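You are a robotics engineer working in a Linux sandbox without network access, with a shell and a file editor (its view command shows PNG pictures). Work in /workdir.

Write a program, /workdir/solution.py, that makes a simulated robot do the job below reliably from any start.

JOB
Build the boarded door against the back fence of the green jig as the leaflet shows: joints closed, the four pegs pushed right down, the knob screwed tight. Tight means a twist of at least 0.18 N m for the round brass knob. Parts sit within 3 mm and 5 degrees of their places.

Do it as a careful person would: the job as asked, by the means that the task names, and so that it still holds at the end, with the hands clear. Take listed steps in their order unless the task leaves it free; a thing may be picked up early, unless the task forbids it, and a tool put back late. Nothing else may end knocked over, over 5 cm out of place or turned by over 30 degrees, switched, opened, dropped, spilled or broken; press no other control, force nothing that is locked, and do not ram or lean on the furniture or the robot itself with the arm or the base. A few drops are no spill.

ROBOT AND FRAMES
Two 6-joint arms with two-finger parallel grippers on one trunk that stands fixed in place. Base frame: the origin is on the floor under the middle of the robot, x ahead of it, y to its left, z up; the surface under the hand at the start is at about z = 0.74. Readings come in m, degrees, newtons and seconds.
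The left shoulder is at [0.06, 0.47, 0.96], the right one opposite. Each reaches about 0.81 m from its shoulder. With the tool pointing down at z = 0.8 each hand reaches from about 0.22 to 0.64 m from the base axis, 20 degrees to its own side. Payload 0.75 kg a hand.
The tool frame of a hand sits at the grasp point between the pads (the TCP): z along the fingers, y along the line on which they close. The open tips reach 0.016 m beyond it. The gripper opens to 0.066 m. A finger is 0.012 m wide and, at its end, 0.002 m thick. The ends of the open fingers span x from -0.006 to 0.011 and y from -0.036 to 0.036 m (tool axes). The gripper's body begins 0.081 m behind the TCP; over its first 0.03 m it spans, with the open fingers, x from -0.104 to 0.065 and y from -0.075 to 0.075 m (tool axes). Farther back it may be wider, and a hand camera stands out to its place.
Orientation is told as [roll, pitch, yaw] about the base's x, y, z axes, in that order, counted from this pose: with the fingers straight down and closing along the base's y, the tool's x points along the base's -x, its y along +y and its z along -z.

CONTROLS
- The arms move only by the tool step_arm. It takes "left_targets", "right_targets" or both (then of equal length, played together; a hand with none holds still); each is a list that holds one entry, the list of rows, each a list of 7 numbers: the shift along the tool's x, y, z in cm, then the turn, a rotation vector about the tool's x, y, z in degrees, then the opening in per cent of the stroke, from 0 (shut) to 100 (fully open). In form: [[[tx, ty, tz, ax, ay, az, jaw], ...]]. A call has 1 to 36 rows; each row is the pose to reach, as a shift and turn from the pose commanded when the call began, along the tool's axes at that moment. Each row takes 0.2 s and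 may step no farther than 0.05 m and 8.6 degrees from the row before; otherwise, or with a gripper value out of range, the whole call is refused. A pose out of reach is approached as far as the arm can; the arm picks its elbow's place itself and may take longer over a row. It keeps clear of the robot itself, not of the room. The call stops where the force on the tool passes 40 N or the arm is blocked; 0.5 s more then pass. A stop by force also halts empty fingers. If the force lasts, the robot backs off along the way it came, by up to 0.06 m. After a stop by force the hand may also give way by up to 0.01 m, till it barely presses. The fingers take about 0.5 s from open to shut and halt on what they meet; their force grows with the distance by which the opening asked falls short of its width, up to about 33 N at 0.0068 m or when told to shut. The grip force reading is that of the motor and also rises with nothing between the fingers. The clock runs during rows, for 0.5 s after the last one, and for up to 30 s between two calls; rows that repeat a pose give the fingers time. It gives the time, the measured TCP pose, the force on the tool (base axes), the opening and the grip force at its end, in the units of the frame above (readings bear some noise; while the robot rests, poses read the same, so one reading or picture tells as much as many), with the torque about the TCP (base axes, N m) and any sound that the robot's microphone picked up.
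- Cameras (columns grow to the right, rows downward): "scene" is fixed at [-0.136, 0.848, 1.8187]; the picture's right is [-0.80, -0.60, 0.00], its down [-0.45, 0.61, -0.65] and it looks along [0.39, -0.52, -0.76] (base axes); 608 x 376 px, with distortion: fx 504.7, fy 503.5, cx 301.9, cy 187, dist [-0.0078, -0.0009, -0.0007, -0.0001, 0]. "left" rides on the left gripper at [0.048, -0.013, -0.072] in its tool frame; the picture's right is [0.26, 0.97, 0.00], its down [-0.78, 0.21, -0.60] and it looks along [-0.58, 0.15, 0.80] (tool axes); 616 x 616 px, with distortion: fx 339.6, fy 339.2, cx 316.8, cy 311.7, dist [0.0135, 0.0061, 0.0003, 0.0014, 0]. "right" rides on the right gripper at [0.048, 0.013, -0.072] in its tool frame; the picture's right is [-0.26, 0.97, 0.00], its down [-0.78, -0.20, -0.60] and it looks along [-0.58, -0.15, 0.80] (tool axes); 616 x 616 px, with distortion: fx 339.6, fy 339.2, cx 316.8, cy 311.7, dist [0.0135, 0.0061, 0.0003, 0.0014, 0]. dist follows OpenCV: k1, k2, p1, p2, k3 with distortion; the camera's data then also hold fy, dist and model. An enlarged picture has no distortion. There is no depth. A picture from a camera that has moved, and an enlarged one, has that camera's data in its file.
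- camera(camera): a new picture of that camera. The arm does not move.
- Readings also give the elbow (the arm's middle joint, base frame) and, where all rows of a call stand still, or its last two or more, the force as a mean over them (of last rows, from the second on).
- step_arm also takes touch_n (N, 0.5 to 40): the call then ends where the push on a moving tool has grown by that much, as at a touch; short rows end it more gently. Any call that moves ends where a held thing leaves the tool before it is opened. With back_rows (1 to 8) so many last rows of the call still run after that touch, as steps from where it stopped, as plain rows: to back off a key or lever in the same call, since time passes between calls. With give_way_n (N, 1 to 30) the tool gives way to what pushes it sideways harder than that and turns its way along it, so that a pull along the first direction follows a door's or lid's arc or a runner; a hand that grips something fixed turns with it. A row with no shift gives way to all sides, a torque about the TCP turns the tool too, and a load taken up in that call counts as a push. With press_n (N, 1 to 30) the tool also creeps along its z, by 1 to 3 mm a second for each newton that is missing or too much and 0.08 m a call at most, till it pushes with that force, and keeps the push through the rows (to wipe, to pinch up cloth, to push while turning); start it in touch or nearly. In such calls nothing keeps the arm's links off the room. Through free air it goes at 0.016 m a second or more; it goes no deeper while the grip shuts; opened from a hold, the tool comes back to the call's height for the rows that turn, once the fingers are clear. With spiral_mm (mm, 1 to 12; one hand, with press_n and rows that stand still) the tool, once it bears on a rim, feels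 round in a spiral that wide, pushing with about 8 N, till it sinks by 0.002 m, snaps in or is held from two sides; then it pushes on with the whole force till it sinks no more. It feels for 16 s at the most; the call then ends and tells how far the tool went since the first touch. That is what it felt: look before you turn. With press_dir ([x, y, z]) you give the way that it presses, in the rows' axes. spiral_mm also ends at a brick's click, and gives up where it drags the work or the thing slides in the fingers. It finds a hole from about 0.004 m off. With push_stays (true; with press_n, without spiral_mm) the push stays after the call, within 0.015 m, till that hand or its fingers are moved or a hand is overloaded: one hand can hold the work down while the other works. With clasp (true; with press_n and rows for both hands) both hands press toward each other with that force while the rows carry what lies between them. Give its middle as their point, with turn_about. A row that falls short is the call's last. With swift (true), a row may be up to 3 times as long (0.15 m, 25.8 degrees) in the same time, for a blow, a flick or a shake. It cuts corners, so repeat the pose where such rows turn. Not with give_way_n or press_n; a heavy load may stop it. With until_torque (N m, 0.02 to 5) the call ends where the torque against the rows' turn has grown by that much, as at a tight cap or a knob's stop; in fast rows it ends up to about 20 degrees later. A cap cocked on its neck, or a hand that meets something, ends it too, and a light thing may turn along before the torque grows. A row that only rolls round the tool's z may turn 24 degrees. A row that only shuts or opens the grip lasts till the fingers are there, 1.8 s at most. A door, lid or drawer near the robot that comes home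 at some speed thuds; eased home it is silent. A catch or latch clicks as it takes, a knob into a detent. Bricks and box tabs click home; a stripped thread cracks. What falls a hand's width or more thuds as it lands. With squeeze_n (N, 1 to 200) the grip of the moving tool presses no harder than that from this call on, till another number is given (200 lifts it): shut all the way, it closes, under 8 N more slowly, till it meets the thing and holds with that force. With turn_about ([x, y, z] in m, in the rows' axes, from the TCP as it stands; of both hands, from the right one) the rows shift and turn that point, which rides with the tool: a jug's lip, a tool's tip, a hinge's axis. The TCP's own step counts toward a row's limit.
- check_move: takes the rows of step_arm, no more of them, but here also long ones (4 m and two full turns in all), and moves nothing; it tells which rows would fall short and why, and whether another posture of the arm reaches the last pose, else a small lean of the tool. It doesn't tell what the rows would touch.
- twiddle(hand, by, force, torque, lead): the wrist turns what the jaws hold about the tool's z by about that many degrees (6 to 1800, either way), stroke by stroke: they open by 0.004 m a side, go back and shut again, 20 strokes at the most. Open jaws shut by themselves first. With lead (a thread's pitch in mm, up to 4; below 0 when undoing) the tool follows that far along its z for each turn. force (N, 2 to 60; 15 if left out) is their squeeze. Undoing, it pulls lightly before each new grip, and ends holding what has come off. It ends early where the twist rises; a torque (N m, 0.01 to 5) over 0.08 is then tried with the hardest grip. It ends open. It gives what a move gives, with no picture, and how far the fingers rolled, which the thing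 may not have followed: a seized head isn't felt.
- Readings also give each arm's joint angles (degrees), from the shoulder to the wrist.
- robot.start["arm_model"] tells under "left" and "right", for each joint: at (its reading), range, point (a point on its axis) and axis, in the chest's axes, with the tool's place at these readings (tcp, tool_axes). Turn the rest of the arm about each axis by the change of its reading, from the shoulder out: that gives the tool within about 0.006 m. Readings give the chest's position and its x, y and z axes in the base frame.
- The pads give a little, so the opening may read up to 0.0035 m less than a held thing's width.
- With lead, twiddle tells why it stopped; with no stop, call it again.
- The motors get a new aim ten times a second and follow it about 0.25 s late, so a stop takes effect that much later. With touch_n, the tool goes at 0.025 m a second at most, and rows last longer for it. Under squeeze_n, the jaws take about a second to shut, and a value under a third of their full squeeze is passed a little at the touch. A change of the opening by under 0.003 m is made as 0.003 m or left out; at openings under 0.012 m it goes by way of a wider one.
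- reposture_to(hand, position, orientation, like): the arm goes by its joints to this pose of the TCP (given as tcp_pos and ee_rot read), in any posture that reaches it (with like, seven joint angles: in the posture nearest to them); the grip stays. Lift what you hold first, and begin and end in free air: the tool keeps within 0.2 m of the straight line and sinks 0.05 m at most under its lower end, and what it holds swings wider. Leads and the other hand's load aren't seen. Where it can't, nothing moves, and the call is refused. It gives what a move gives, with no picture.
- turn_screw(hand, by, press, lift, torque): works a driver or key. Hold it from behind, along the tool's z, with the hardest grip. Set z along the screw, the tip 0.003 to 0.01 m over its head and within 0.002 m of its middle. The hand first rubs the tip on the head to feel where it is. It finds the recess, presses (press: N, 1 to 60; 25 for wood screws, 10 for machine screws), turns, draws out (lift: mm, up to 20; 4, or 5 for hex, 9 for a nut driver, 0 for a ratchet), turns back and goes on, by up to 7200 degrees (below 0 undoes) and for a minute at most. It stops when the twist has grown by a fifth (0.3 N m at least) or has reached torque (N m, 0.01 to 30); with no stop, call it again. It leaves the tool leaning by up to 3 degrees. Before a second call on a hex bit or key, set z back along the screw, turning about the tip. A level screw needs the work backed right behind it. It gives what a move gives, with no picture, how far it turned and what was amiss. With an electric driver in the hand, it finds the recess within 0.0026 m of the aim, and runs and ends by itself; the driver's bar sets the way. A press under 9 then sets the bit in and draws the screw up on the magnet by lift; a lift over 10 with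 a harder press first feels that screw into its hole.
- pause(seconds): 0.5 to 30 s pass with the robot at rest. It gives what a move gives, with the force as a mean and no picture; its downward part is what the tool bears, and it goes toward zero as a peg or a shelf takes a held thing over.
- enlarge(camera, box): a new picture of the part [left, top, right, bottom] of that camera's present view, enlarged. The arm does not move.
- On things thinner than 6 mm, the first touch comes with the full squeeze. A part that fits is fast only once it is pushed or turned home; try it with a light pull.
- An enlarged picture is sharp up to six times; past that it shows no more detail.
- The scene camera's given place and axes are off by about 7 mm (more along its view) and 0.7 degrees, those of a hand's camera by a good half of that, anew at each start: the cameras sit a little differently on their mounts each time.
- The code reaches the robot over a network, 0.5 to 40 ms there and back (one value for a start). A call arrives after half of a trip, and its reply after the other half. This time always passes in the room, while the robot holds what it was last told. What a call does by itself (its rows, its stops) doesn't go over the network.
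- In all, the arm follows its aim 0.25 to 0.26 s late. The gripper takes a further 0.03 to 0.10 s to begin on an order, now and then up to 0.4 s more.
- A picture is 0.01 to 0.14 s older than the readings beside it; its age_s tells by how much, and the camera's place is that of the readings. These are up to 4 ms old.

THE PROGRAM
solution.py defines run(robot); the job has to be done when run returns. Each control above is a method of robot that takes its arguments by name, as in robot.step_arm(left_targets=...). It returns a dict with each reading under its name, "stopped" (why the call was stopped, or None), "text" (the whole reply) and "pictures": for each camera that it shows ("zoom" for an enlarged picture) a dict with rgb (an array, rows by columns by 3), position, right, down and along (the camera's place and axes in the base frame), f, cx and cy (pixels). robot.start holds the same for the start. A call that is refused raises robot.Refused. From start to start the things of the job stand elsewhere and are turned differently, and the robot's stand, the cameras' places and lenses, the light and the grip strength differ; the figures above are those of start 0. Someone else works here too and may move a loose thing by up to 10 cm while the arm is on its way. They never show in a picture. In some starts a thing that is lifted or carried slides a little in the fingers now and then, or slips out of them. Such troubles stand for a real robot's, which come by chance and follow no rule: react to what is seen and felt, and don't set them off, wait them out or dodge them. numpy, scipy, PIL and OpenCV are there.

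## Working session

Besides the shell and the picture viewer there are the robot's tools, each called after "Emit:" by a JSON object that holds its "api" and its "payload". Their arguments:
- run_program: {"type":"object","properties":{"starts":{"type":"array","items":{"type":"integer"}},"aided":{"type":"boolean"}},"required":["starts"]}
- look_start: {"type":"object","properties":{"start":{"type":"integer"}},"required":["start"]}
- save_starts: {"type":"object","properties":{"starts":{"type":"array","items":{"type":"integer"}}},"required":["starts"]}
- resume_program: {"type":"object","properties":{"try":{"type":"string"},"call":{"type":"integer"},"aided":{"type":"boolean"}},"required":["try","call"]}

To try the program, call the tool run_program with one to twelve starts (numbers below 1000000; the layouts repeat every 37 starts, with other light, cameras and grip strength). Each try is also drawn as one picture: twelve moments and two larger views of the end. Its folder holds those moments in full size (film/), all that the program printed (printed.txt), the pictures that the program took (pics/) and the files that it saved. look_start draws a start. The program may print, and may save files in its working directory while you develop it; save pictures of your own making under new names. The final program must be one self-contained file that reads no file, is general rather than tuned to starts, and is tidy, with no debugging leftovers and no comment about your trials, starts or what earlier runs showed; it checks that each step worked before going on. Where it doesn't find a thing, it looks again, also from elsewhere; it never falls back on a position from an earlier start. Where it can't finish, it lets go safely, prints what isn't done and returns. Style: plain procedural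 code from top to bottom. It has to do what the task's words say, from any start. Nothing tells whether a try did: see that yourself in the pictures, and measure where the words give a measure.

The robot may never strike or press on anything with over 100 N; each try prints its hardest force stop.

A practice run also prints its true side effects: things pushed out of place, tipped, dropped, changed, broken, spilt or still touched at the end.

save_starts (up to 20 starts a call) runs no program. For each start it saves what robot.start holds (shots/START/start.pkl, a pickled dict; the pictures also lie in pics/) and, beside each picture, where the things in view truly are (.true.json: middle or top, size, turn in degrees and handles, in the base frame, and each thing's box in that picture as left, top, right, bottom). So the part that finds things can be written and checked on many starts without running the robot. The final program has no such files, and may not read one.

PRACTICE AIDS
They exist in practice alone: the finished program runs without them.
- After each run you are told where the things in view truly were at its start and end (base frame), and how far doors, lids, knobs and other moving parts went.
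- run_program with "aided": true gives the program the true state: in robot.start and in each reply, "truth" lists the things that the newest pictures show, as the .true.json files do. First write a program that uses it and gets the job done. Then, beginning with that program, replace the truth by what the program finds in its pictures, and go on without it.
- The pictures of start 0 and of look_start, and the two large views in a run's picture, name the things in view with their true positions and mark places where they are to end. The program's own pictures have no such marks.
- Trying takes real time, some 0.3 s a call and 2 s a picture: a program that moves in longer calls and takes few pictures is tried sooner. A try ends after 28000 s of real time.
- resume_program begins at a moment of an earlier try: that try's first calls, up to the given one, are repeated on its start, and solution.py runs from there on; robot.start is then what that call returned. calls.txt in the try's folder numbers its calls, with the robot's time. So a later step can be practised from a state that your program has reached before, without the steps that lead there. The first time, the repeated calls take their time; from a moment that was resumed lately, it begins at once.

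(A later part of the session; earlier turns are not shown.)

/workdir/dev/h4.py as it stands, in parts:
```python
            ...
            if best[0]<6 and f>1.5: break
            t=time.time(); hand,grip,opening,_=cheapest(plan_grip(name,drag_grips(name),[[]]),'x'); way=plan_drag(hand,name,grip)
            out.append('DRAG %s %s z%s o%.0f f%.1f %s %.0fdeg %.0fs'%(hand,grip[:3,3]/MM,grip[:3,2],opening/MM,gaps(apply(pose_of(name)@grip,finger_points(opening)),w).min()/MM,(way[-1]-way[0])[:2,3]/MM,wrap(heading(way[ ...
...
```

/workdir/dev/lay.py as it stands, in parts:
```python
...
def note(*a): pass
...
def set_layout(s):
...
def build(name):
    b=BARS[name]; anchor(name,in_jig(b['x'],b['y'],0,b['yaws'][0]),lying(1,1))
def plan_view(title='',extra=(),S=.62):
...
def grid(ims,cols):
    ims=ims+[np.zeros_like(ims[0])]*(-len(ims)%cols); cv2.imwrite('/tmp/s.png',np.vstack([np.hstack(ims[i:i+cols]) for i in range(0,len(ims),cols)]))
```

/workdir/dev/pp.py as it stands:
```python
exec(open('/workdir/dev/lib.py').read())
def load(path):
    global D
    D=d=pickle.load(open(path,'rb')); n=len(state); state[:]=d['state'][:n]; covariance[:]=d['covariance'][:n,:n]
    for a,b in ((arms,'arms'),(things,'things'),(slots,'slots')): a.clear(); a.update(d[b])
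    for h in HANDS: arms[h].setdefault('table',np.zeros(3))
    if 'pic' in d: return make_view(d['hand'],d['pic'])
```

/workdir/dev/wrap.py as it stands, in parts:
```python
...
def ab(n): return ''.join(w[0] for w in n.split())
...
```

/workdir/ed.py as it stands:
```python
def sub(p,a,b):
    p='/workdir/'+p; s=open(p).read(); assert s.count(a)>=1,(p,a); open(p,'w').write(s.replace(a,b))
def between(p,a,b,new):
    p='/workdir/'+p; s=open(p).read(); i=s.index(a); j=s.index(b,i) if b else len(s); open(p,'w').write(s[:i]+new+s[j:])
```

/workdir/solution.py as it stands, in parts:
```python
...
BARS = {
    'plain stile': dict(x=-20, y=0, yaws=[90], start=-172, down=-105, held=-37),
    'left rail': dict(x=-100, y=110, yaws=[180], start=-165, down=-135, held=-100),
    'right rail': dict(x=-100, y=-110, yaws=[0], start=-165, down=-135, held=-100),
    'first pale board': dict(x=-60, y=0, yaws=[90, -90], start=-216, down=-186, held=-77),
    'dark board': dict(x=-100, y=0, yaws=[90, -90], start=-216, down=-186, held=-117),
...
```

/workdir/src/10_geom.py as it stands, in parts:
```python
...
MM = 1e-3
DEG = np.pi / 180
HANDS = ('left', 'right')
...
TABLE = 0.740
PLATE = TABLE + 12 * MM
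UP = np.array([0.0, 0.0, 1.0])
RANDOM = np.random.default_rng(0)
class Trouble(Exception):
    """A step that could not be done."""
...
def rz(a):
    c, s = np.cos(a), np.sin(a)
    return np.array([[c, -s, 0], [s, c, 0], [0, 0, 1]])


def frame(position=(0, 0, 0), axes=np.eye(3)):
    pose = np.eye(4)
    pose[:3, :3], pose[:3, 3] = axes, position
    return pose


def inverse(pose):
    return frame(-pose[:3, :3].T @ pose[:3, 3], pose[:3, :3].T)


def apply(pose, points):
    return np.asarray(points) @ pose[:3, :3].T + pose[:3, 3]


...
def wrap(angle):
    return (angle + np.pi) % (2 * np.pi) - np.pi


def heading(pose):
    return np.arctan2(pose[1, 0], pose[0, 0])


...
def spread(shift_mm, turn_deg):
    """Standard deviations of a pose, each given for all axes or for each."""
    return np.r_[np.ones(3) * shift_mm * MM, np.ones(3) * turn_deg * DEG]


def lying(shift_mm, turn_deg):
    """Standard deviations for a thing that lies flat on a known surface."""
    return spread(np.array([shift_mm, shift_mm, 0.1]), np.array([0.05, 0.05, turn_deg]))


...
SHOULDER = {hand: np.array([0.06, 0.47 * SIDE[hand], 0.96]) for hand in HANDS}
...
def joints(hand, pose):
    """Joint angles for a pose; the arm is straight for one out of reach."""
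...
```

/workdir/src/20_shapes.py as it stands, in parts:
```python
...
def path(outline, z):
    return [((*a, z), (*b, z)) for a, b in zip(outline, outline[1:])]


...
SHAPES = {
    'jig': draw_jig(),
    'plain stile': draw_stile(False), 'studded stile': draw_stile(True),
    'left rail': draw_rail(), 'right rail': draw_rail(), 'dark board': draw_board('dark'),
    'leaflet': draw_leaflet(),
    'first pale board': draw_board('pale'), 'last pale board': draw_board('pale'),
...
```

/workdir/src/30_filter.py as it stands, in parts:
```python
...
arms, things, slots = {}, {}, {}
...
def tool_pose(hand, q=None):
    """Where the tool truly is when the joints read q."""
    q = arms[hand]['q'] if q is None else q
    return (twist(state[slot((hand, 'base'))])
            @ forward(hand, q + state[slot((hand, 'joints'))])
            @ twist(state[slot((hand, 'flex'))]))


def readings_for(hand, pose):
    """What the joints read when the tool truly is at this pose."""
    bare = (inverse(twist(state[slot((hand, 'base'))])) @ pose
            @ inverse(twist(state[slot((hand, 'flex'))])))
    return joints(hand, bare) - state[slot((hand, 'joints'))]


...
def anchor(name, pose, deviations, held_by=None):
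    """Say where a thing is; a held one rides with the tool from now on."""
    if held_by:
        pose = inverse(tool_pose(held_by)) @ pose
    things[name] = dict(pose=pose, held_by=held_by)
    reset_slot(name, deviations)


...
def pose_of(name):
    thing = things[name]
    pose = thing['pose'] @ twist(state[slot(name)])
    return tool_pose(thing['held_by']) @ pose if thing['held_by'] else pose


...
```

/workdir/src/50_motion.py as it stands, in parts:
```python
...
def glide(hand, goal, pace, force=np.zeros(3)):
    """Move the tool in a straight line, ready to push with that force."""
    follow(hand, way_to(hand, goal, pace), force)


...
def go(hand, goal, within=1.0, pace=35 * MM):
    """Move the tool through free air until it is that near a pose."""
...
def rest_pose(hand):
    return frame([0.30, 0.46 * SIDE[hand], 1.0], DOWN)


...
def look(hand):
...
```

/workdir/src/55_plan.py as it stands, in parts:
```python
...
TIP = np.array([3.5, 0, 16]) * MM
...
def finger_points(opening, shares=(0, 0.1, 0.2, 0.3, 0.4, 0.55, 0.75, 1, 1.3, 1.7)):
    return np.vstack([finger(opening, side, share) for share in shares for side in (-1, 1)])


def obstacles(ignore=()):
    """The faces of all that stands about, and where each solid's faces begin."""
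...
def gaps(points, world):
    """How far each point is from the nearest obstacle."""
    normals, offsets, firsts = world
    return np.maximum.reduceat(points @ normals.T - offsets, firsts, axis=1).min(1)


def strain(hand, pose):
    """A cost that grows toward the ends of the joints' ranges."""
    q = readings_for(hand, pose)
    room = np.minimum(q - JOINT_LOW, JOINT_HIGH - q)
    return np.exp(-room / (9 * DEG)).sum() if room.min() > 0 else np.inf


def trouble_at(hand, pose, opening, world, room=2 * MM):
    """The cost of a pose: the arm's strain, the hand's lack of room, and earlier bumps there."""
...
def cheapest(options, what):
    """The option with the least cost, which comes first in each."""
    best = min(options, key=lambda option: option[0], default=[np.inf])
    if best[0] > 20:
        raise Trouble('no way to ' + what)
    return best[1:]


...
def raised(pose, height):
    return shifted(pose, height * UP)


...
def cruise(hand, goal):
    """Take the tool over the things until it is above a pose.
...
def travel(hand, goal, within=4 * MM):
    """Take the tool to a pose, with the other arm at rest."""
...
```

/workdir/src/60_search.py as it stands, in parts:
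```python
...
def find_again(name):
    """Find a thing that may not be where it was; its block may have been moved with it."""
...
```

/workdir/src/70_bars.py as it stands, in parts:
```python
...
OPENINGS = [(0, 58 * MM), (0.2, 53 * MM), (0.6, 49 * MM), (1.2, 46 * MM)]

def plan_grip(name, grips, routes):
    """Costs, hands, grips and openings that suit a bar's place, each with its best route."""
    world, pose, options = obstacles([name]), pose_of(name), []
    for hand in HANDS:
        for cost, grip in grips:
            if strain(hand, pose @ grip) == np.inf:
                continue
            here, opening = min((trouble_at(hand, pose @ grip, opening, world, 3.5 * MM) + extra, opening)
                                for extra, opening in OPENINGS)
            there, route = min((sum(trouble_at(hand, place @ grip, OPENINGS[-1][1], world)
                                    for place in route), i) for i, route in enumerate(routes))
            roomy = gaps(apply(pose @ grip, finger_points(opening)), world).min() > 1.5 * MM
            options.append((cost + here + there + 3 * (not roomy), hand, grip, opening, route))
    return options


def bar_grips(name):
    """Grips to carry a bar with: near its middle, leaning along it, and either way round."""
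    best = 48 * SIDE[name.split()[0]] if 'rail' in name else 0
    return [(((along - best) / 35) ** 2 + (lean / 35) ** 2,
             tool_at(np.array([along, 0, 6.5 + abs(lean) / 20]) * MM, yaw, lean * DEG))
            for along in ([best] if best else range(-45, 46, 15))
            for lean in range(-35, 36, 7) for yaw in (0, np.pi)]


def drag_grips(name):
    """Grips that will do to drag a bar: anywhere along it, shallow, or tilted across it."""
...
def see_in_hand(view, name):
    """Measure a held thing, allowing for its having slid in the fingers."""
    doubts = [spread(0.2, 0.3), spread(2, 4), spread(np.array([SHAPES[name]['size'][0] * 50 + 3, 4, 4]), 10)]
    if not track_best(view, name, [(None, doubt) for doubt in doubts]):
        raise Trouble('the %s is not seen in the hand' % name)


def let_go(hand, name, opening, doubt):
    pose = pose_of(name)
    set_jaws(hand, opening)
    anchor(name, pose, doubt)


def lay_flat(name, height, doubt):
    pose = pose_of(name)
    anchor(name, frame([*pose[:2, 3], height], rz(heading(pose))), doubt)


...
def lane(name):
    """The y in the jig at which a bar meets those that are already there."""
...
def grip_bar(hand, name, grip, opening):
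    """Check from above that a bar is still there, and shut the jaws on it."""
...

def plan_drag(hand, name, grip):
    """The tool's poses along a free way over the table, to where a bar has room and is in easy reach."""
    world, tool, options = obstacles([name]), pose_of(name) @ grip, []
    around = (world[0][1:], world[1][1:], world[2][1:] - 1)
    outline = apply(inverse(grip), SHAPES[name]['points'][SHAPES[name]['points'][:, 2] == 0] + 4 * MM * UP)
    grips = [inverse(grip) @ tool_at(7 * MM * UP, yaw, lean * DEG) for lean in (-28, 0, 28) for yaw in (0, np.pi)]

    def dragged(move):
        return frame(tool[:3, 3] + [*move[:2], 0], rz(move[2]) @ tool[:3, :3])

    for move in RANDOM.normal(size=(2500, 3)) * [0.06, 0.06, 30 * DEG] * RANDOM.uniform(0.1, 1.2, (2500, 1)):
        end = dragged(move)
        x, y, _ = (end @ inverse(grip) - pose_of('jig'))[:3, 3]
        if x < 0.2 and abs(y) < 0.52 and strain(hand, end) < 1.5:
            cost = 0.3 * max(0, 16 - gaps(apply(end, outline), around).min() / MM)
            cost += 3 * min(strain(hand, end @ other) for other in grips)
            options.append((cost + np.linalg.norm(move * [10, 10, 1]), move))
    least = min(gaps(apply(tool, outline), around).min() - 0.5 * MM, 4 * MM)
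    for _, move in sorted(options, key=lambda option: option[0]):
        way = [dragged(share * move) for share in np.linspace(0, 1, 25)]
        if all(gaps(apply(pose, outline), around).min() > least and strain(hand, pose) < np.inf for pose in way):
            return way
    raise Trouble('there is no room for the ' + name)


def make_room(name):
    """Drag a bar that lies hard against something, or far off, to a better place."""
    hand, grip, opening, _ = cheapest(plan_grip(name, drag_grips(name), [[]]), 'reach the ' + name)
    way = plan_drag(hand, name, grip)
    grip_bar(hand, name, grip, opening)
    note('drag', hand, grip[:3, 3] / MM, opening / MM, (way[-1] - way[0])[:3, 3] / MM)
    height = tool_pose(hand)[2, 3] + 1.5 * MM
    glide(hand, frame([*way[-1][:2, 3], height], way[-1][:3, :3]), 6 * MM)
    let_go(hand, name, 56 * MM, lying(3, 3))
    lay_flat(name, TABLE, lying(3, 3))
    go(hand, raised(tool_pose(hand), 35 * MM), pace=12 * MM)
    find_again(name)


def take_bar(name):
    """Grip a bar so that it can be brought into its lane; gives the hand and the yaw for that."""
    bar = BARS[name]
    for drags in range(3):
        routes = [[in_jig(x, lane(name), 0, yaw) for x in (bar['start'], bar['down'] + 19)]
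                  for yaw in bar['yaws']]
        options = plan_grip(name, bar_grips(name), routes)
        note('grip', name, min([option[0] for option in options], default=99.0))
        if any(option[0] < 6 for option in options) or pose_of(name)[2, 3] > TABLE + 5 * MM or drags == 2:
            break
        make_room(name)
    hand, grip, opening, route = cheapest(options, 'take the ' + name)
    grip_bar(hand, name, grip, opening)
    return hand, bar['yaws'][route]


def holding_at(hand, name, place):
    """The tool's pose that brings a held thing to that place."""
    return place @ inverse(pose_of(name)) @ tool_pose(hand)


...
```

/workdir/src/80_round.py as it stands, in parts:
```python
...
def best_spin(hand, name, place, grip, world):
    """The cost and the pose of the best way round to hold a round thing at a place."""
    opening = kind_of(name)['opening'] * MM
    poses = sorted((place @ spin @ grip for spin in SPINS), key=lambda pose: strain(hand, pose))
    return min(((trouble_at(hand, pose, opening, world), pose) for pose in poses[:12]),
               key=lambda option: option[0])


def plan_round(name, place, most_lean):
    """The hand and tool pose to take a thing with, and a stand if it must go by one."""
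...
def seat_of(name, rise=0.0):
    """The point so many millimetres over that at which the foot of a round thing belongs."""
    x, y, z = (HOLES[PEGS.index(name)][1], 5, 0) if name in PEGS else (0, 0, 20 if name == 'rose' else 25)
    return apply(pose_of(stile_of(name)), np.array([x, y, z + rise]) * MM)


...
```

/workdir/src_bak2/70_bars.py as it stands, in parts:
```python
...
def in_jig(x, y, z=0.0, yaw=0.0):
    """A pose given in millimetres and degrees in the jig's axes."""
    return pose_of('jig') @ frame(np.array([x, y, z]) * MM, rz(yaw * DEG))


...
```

```bash
cd /workdir && export OMP_NUM_THREADS=1 && cat > /tmp/e.py <<'EOF'
exec(open('/workdir/ed.py').read())
between('src/70_bars.py','def plan_grip(','def bar_grips','''def plan_grip(name, grips, routes):
    """Costs, hands, grips and openings that suit a bar's place, each with its best route."""
    world, pose, options = obstacles([name]), pose_of(name), []
    for hand in HANDS:
        for cost, grip in grips:
            if strain(hand, pose @ grip) == np.inf:
                continue
            here, opening = min((trouble_at(hand, pose @ grip, opening, world, 3.5 * MM) + extra, opening)
                                for extra, opening in OPENINGS)
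            there, route = min((sum(trouble_at(hand, place @ grip, OPENINGS[-1][1], world)
                                    for place in route), i) for i, route in enumerate(routes))
            cramped = gaps(apply(pose @ grip, finger_points(opening)), world).min() < 1.5 * MM
            options.append((cost + here + there + 5 * cramped, hand, grip, opening, route))
    return options


''')
between('src/70_bars.py','def plan_drag(','    def dragged','''def plan_drag(hand, name, grip, routes):
    """The tool's poses along a free way over the table, to where a bar has room and is in easy reach."""
    world, tool, options = obstacles([name]), pose_of(name) @ grip, []
    around = (world[0][1:], world[1][1:], world[2][1:] - 1)
    outline = apply(inverse(grip), SHAPES[name]['points'][SHAPES[name]['points'][:, 2] == 0] + 4 * MM * UP)
    next_grips = [(taker, inverse(grip) @ other) for taker in HANDS for cost, other in bar_grips(name)[::3]
                  if cost + min(sum(strain(taker, place @ other) for place in route) for route in routes) < 2.5]

''')
sub('src/70_bars.py',"cost += 3 * min(strain(hand, end @ other) for other in grips)","cost += 3 * min([strain(taker, end @ other) for taker, other in next_grips], default=0)")
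sub('src/70_bars.py',"def make_room(name):","def make_room(name, routes):")
sub('src/70_bars.py',"way = plan_drag(hand, name, grip)","way = plan_drag(hand, name, grip, routes)")
sub('src/70_bars.py',"        make_room(name)\n","        make_room(name, routes)\n")
sub('dev/h4.py',"plan_drag(hand,name,grip)","plan_drag(hand,name,grip,routes)")
EOF
python3 /tmp/e.py && python3 dev/h4.py 18 11 17
```

```text
18 ps 99.0 | DRAG left [-127.71   -2.74   23.4 ] z[ 0.41  0.19 -0.89] o53 f2.8 [ 6.19 -6.51] 16deg 2s | ps 99.0 | DRAG left [-127.71   -2.74   23.4 ] z[ 0.41  0.19 -0.89] o53 f2.8 [-23.6  -24.74] 18deg 1s | ps 99.0 | DRAG left [-127.71    0.     20.19] z[ 0.41 -0.   -0.91] o58 f5.0 [-3.27 -1.87] -3deg 2s | lr 8.1 f-2.0 o49 | DRAG left [ 3.5  0.  23. ] z[ 0.  0. -1.] o58 f5.8 [-5.32 12.4 ] 4deg 2s | lr 0.3 | rr 0.3 | fpb 1.0 | db 0.9 | lpb 0.5 | ss 0.4
11 ps 0.3 | lr 0.2 | rr 0.2 | fpb 0.3 | db 0.5 | lpb 1.3 | ss 9.6 f-3.5 o53 | DRAG right [85.   0.  30.5] z[ 0.  0. -1.] o58 f2.5 [ -1.59 -13.15] -3deg 11s | ss 1.5
17 ps 10.1 f-2.6 o53 | DRAG left [114.5   0.   30.5] z[ 0.  0. -1.] o58 f2.5 [-3.4   9.85] 13deg 4s | ps 2.3 | lr 0.3 | rr 0.3 | fpb 1.0 | db 0.9 | lpb 0.5 | ss 0.4
```

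View /tmp/s.png

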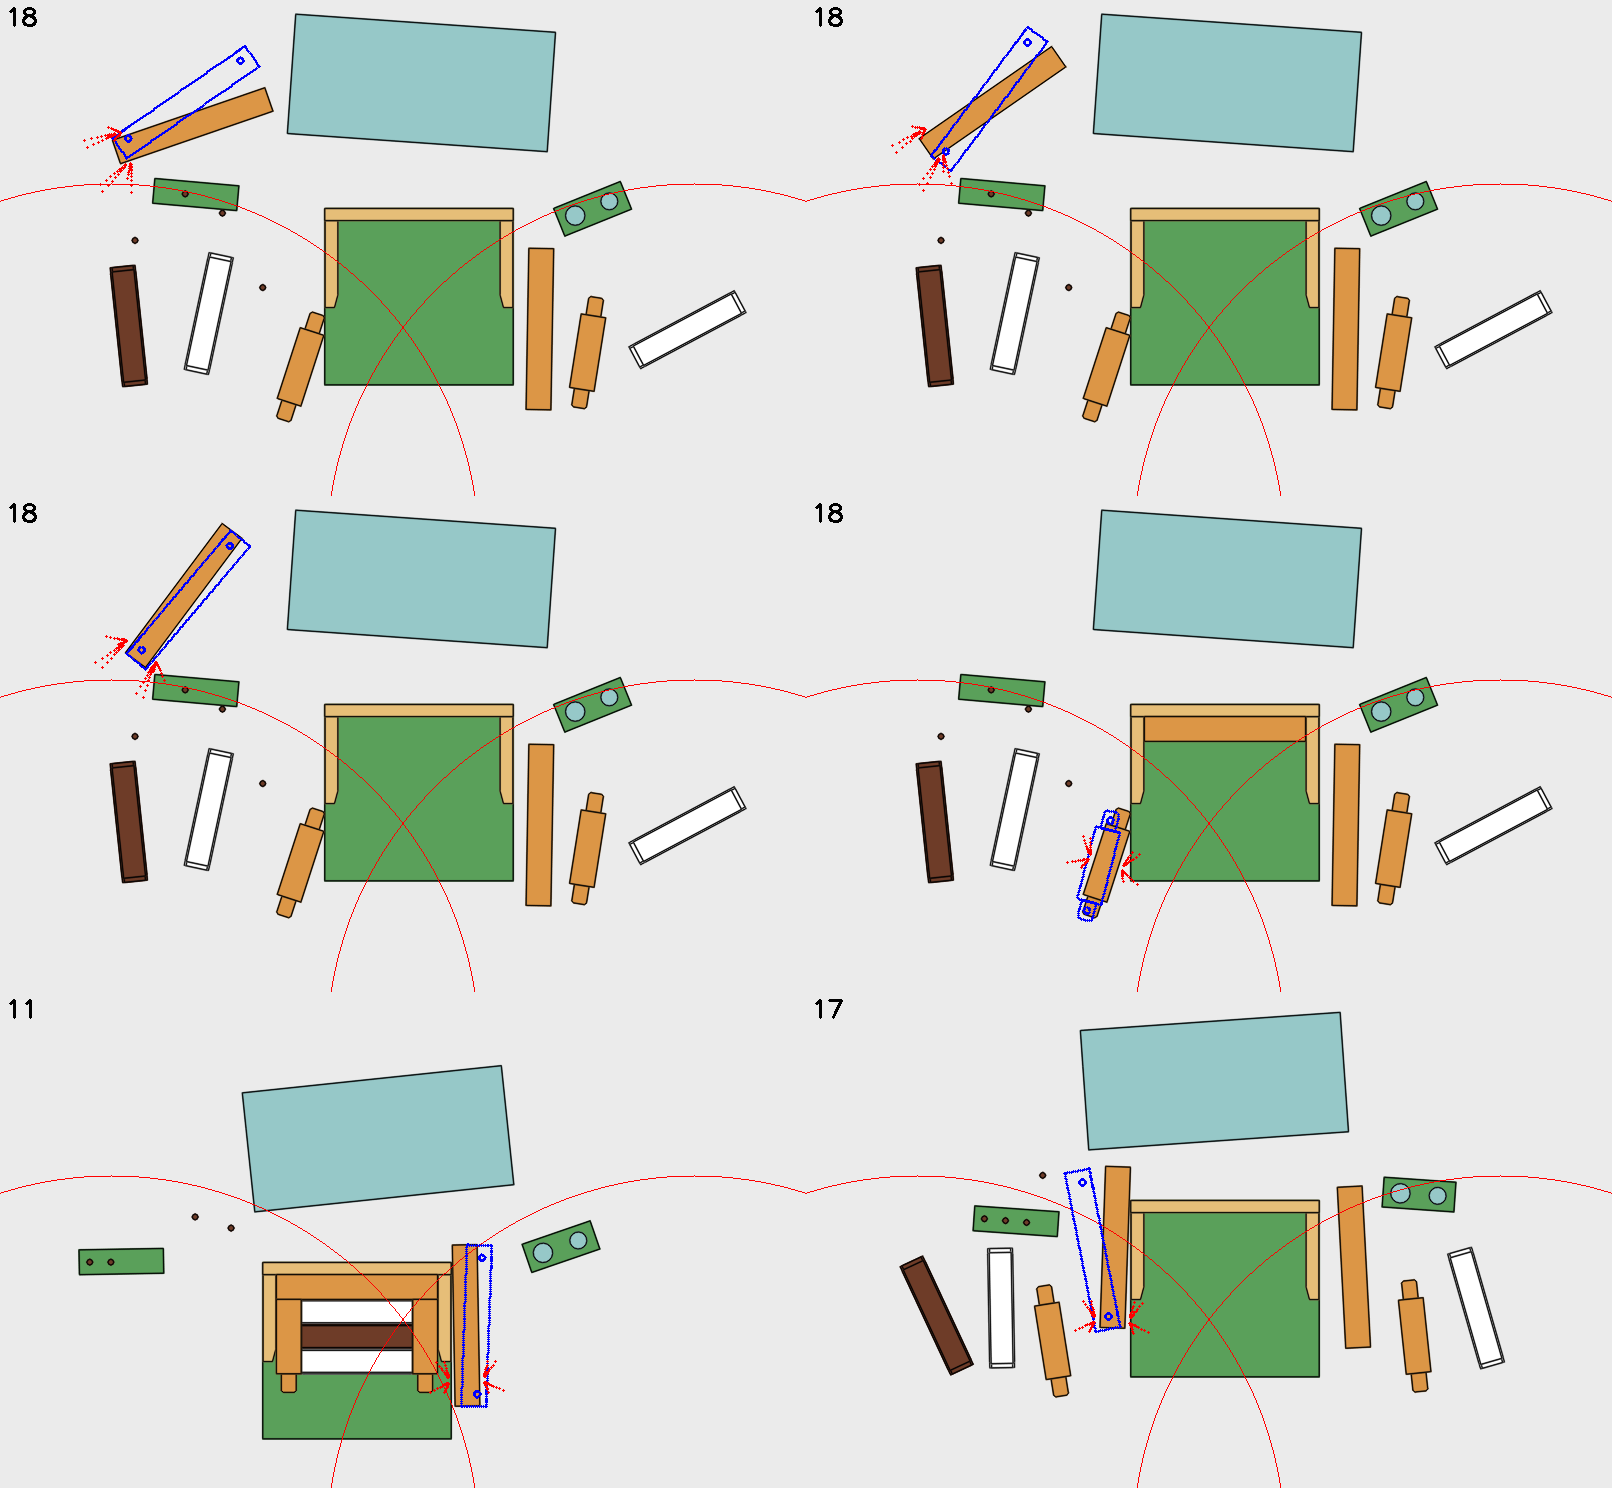

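```bash
cd /workdir && export OMP_NUM_THREADS=1 && cat > /tmp/e.py <<'EOF'
exec(open('/workdir/ed.py').read())
between('src/70_bars.py','    for move in RANDOM.normal(size=(2500','    least =','''    for move in RANDOM.normal(size=(3000, 3)) * [0.1, 0.1, 35 * DEG] * RANDOM.uniform(0.05, 1.1, (3000, 1)):
        end = dragged(move)
        middle = (end @ inverse(grip))[:3, 3]
        if abs(middle[1]) < 0.55 and strain(hand, end) < 1.5:
            cost = 0.3 * max(0, 16 - gaps(apply(end, outline), around).min() / MM)
            cost += 3 * min([strain(taker, end @ other) for taker, other in next_grips]
                            + [15 * np.linalg.norm(middle - SHOULDER[hand])])
            options.append((cost + np.linalg.norm(move * [10, 10, 1]), move))
''')
EOF
python3 /tmp/e.py && python3 dev/h4.py 18 11 17
```

```text
18 ps 99.0 | DRAG left [-127.71   -2.74   23.4 ] z[ 0.41  0.19 -0.89] o53 f2.8 [-176.08  130.74] 40deg 2s | ps inf | DRAG left [-29.4    0.    23.38] z[ 0.21  0.   -0.98] o58 f6.0 [-183.47    5.51] 17deg 3s | ps 2.4 | lr 8.1 f-2.0 o49 | DRAG left [ 3.5  0.  23. ] z[ 0.  0. -1.] o58 f5.8 [-4.33 12.41] 3deg 3s | lr 0.3 | rr 0.3 | fpb 1.0 | db 0.9 | lpb 0.5 | ss 0.4
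11 ps 0.3 | lr 0.2 | rr 0.2 | fpb 0.3 | db 0.5 | lpb 1.3 | ss 9.6 f-3.5 o53 | DRAG right [85.   0.  30.5] z[ 0.  0. -1.] o58 f2.5 [  6.71 -11.29] -1deg 13s | ss 2.0 f2.9 o53
17 ps 10.1 f-2.6 o53 | DRAG left [114.5   0.   30.5] z[ 0.  0. -1.] o58 f2.5 [-0.85 11.06] 10deg 4s | ps 2.3 | lr 0.3 | rr 0.3 | fpb 1.0 | db 0.9 | lpb 0.5 | ss 0.4
```

View /tmp/s.png

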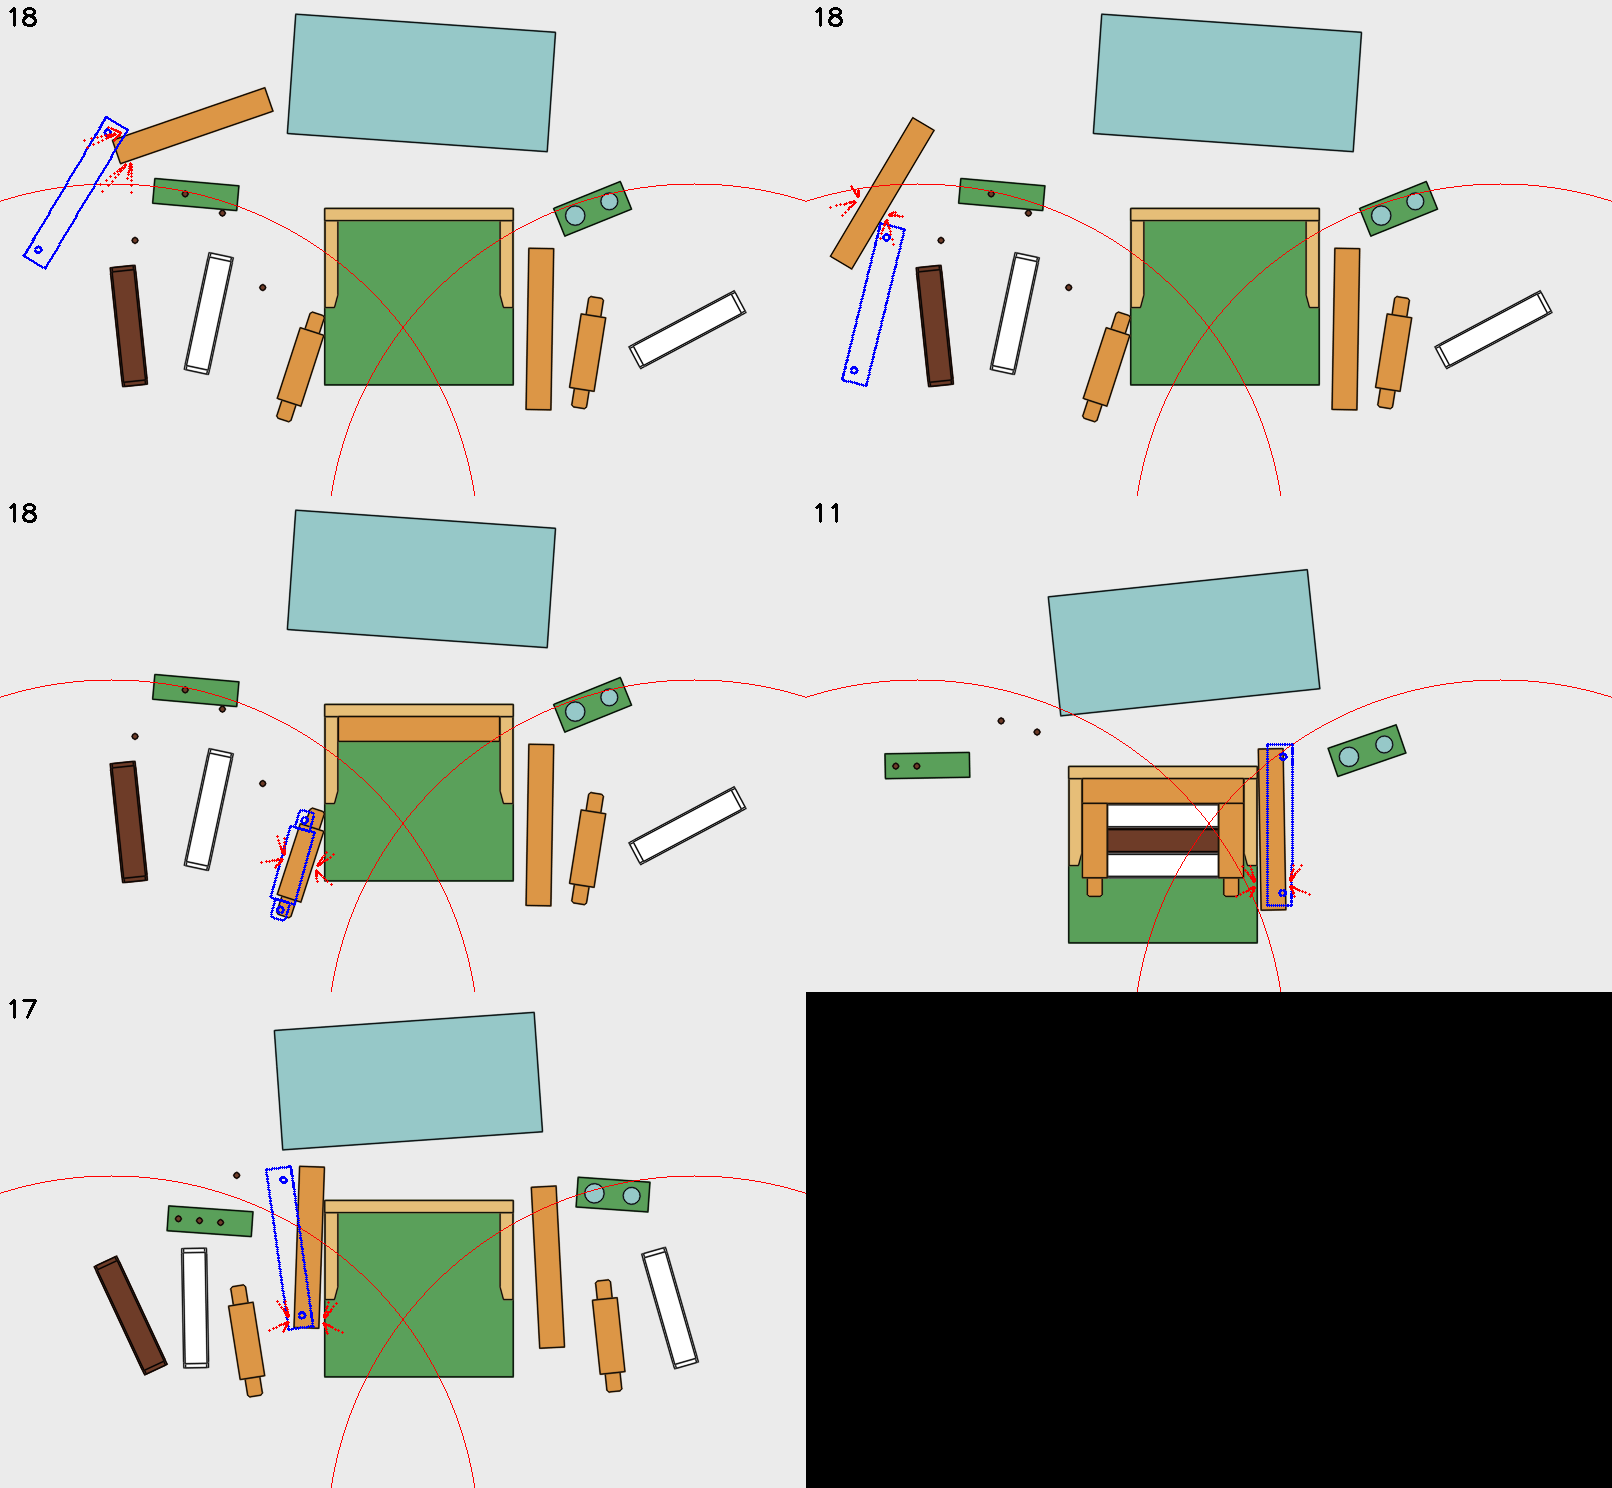

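```bash
cd /workdir && export OMP_NUM_THREADS=1 && cat > dev/h5.py <<'EOF'
exec(open('/workdir/dev/lay.py').read())
LOG=[]
def follow(hand,path,force=None):
    LOG.append(np.array([tool_pose(hand,q)[:3,3] for q in path])); arms[hand]['q']=path[-1]; arms[hand]['aim']=path[-1]; arms[hand]['ways']=np.zeros(6); arms[hand]['force']=np.zeros(3)
def learn(hand): pass
np.set_printoptions(precision=0,suppress=True,linewidth=220)
for s in (10,2):
    set_layout(s)
    for n in BARS: build(n)
    for name in ('peg 1','knob'):
        t=time.time()
        hand,tool,stand=plan_round(name,frame(seat_of(name,7)),5 if name=='knob' else 60)
        arms[hand]['q']=readings_for(hand,raised(tool,22*MM)); arms[hand]['opening']=SHAPES[name]['size'][1]
        anchor(name,raised(pose_of(name),22*MM),spread(1,1),hand)
        grip=inverse(pose_of(name))@tool_pose(hand); tgt=stand[:3,3] if stand is not None else seat_of(name,20)
        goal=best_spin(hand,name,frame(tgt),grip,obstacles())[1]
        LOG.clear(); cruise(hand,raised(goal,14*MM))
        print(s,name,hand,stand is not None,'rows',[len(l) for l in LOG],'t%.1f'%(time.time()-t)); P=np.vstack(LOG)
        print((P[::3,2]-TABLE)/MM)
        del things[name]
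        arms[hand]['q']=joints(hand,rest_pose(hand))
EOF
python3 dev/h5.py; ./mk x5
```

```text
10 peg 1 left False rows [21] t0.5
[ 59. 104.  89.  59.  81.  86.  86.]
10 knob right True rows [36] t0.9
[73. 74. 74. 61. 43. 62. 75. 75. 75. 75. 75. 75.]
2 peg 1 left False rows [5, 25] t0.7
[ 83.  95.  95.  95.  95.  75. 104.  81.  86.  86.]
2 knob right False rows [36] t0.5
[73. 73. 73. 43. 42. 42. 74. 74. 74. 74. 78. 97.]
```

View /workdir/start0/pics/000_scene.png

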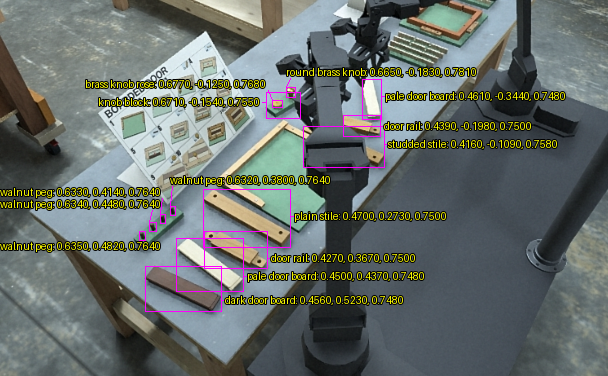

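```bash
cd /workdir && cat start0/pics/000_scene.json; python3 - <<'EOF'
import json,numpy as np
d=json.load(open('/workdir/start0/pics/000_scene.json'))
P=np.array(d['position']);R=np.array([d['right'],d['down'],d['along']]).T
for u,v in ((50,240),(130,304),(212,370),(300,300),(440,170),(170,135),(400,-0)):
    r=R@[(u-d['cx'])/d['f'],(v-d['cy'])/d['f'],1]; print(u,v,(P+r*(0.74-P[2])/r[2]).round(3))
EOF
ls shots | head -30
```

```text
{"position": [-0.136, 0.848, 1.8187], "right": [-0.8019, -0.5975, 0.0], "down": [-0.4519, 0.6065, -0.6542], "along": [0.3909, -0.5246, -0.7563], "f": 504.7, "cx": 301.9, "cy": 187.0, "fy": 503.5, "dist": [-0.0078, -0.0009, -0.0007, -0.0001, 0], "model": "radial", "age_s": 0.108}50 240 [0.836 0.635 0.74 ]
130 304 [0.528 0.634 0.74 ]
212 370 [0.266 0.633 0.74 ]
300 300 [0.214 0.386 0.74 ]
440 170 [ 0.138 -0.193  0.74 ]
170 135 [0.877 0.173 0.74 ]
400 0 [ 0.709 -0.969  0.74 ]
0
1
10
11
12
13
14
15
16
17
18
19
2
3
4
5
6
7
8
9
```

```bash
cd /workdir && export OMP_NUM_THREADS=1 && cat > /tmp/e.py <<'EOF'
exec(open('/workdir/ed.py').read())
between('src/70_bars.py','def plan_drag(','def take_bar','''def plan_shift(hand, name, grip, routes):
    """A place where a bar has room and is in easy reach: a free drag away, or on the jig's plate."""
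    world, pose, options = obstacles([name]), pose_of(name), []
    outline = SHAPES[name]['points'][SHAPES[name]['points'][:, 2] == 0] + 6 * MM * UP
    beside = MM * np.array([(x, y, 8) for x in (-48, 0, 48) for y in (-30, 30)])
    next_grips = [(taker, other) for taker in HANDS for cost, other in bar_grips(name)[::3]
                  if cost + min(sum(strain(taker, place @ other) for place in route) for route in routes) < 2.5]

    def dragged(move):
        pivot = (pose @ grip)[:3, 3]
        return frame(pivot + [*move[:2], 0], rz(move[2])) @ frame(-pivot) @ pose

    moves = RANDOM.normal(size=(3000, 3)) * [0.1, 0.1, 35 * DEG] * RANDOM.uniform(0.05, 1.1, (3000, 1))
    places = [(np.linalg.norm(move * [10, 10, 1]), dragged(move), move) for move in moves]
    if np.all(np.abs(apply(grip, TIP)) < np.array([62, 1, 8]) * MM):
        places += [(3, in_jig(x, y, 0, yaw), None)
                   for x, y, yaw in RANDOM.uniform([-200, -70, -180], [-100, 70, 180], (600, 3))]
    for cost, place, move in places:
        x, y, _ = (place - pose_of('jig'))[:3, 3]
        if x > -0.27 and abs(y) < 0.48 and strain(hand, place @ grip) < 1.5:
            cost += 8 - gaps(apply(place, beside), world).min() / MM
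            cost += 3 * min([strain(taker, place @ other) for taker, other in next_grips]
                            + [15 * np.linalg.norm(place[:3, 3] - SHOULDER[hand])])
            options.append((cost, place, move))
    least = min(gaps(apply(pose, outline), world).min() - 0.5 * MM, 5 * MM)
    for _, place, move in sorted(options, key=lambda option: option[0]):
        way = [place] if move is None else (dragged(share * move) for share in np.linspace(1, 0, 25))
        if all(gaps(apply(step, outline), world).min() > least
               and trouble_at(hand, step @ grip, 44 * MM, world, 0) < 4 for step in way):
            return place
    raise Trouble('there is no room for the ' + name)


def make_room(name, routes):
    """Bring a bar that lies hard against something, or far off, to a better place."""
    hand, grip, opening, _ = cheapest(plan_grip(name, drag_grips(name), [[]]), 'reach the ' + name)
    place = plan_shift(hand, name, grip, routes)
    grip_bar(hand, name, grip, opening)
    note('drag', hand, grip[:3, 3] / MM, opening / MM, (place - pose_of(name))[:3, 3] / MM)
    ground = PLATE if place[2, 3] > TABLE + 6 * MM else TABLE
    if ground == PLATE:
        travel(hand, holding_at(hand, name, raised(place, 15 * MM)))
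        see_in_hand(look(hand), name)
    glide(hand, holding_at(hand, name, raised(place, 1.2 * MM)), 6 * MM)
    let_go(hand, name, 56 * MM, lying(3, 3))
    lay_flat(name, ground, lying(3, 3))
    go(hand, raised(tool_pose(hand), 35 * MM), pace=12 * MM)
    find_again(name)


''')
sub('src/70_bars.py',"for drags in range(3):","for shifts in range(4):")
sub('src/70_bars.py',"or drags == 2:","or shifts == 3:")
EOF
python3 /tmp/e.py && cat > dev/h4.py <<'EOF'
exec(open('/workdir/dev/lay.py').read())
ims=[]
for s in map(int,sys.argv[1:]):
    set_layout(s); out=[]
    for name,bar in BARS.items():
        for drags in range(4):
            routes = [[in_jig(x, lane(name), 0, yaw) for x in (bar['start'], bar['down'] + 19)] for yaw in bar['yaws']]
            options=plan_grip(name, bar_grips(name), routes); best=min(options,key=lambda o:o[0],default=[99]); w=obstacles([name])
            f=gaps(apply(pose_of(name)@best[2],finger_points(best[3])),w).min()/MM if options else -99
            out.append('%s %.1f'%(ab(name),best[0])+(' f%.1f o%.0f'%(f,best[3]/MM) if options and f<3.4 else ''))
            if best[0]<6 or drags==3 or pose_of(name)[2,3]>TABLE+.005: break
            t=time.time(); hand,grip,opening,_=cheapest(plan_grip(name,drag_grips(name),[[]]),'x'); place=plan_shift(hand,name,grip,routes)
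            out.append('DRAG %s %s o%.0f f%.1f %s %.0fdeg %.0fs'%(hand,apply(grip,TIP)/MM,opening/MM,gaps(apply(pose_of(name)@grip,finger_points(opening)),w).min()/MM,(place-pose_of(name))[:3,3]/MM,wrap(heading(place)-heading(pose_of(name)))/DEG,time.time()-t))
            ims.append(plan_view(str(s),[(apply(place,SHAPES[name]['points']),(255,0,0)),(apply(pose_of(name)@grip,finger_points(opening)),(0,0,255))],.45))
            anchor(name,place,lying(1,1))
        build(name)
    print(s,' | '.join(out))
if ims: grid(ims,3)
EOF
python3 dev/h4.py 18 11 17
```

```text
18 ps 99.0 | DRAG left [-118.     0.    10.5] o53 f2.8 [-73.24 108.44   0.  ] 13deg 2s | ps inf | DRAG left [-59.   0.   7.] o58 f6.0 [-274.01 -506.1    12.  ] 63deg 2s | ps 1.3 | lr 8.1 f-2.0 o49 | DRAG left [0. 0. 7.] o58 f5.8 [-1.53 11.03  0.  ] 3deg 2s | lr 0.3 | rr 0.3 | fpb 1.0 | db 0.9 | lpb 0.5 | ss 0.4
11 ps 0.3 | lr 0.2 | rr 0.2 | fpb 0.3 | db 0.5 | lpb 1.3 | ss 9.6 f-3.5 o53 | DRAG right [88.5  0.  14.5] o58 f2.5 [  0.41 -18.7    0.  ] -6deg 12s | ss 1.5
17 ps 10.1 f-2.6 o53 | DRAG left [118.    0.   14.5] o58 f2.5 [-6.71 22.21  0.  ] 12deg 3s | ps 2.3 | lr 0.3 | rr 0.3 | fpb 1.0 | db 0.9 | lpb 0.5 | ss 0.4
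```

View /tmp/s.png

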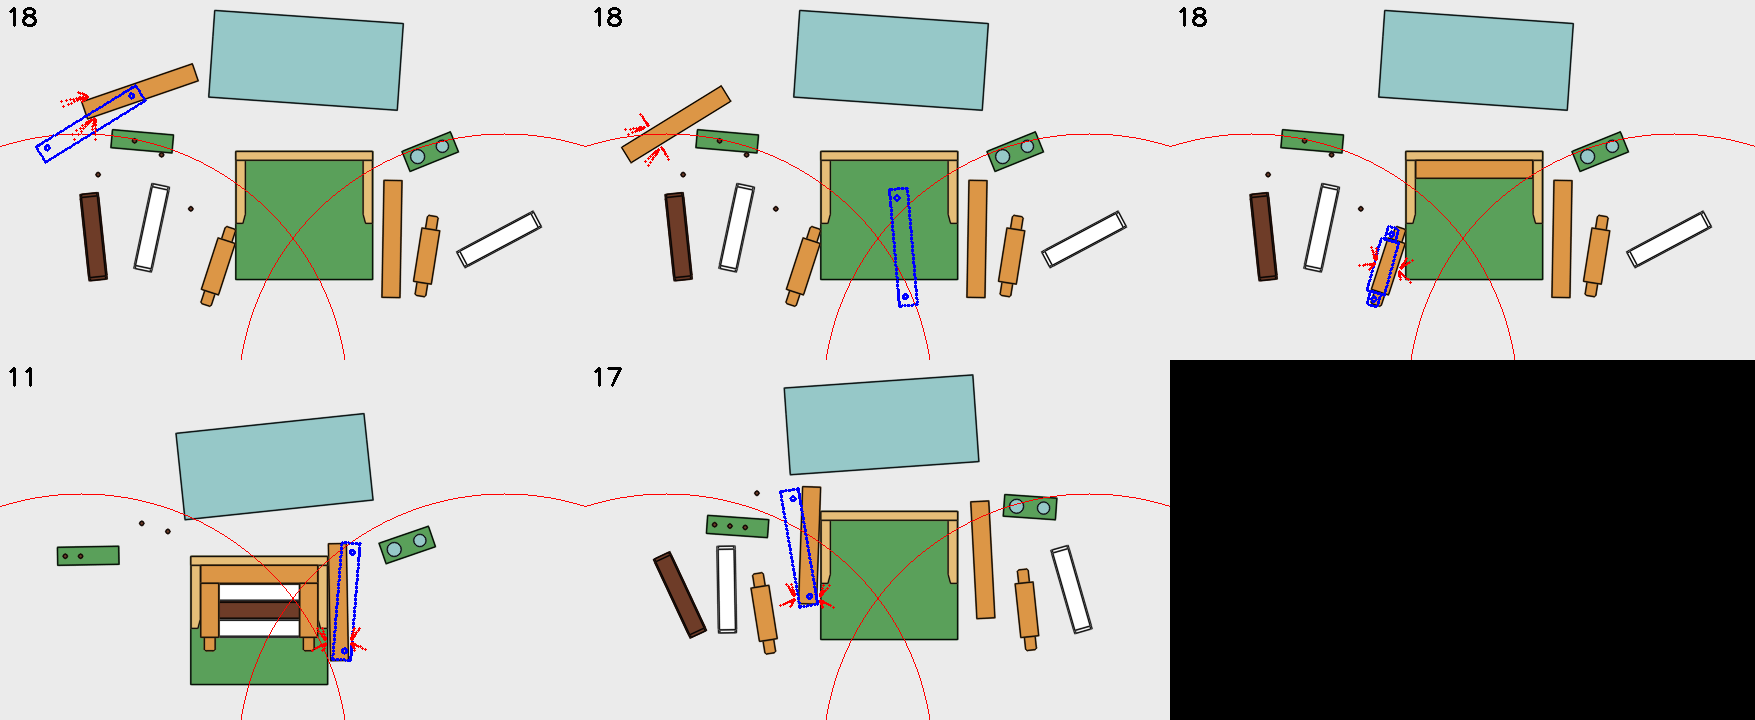

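```bash
cd /workdir && ./mk x5 && rm -rf src_bak5 && cp -r src src_bak5 && df -h /workdir | tail -1 && du -sh runs
```

```text
/dev/vda        252G  7.6G   74G  10% /
5.6G	runs
```

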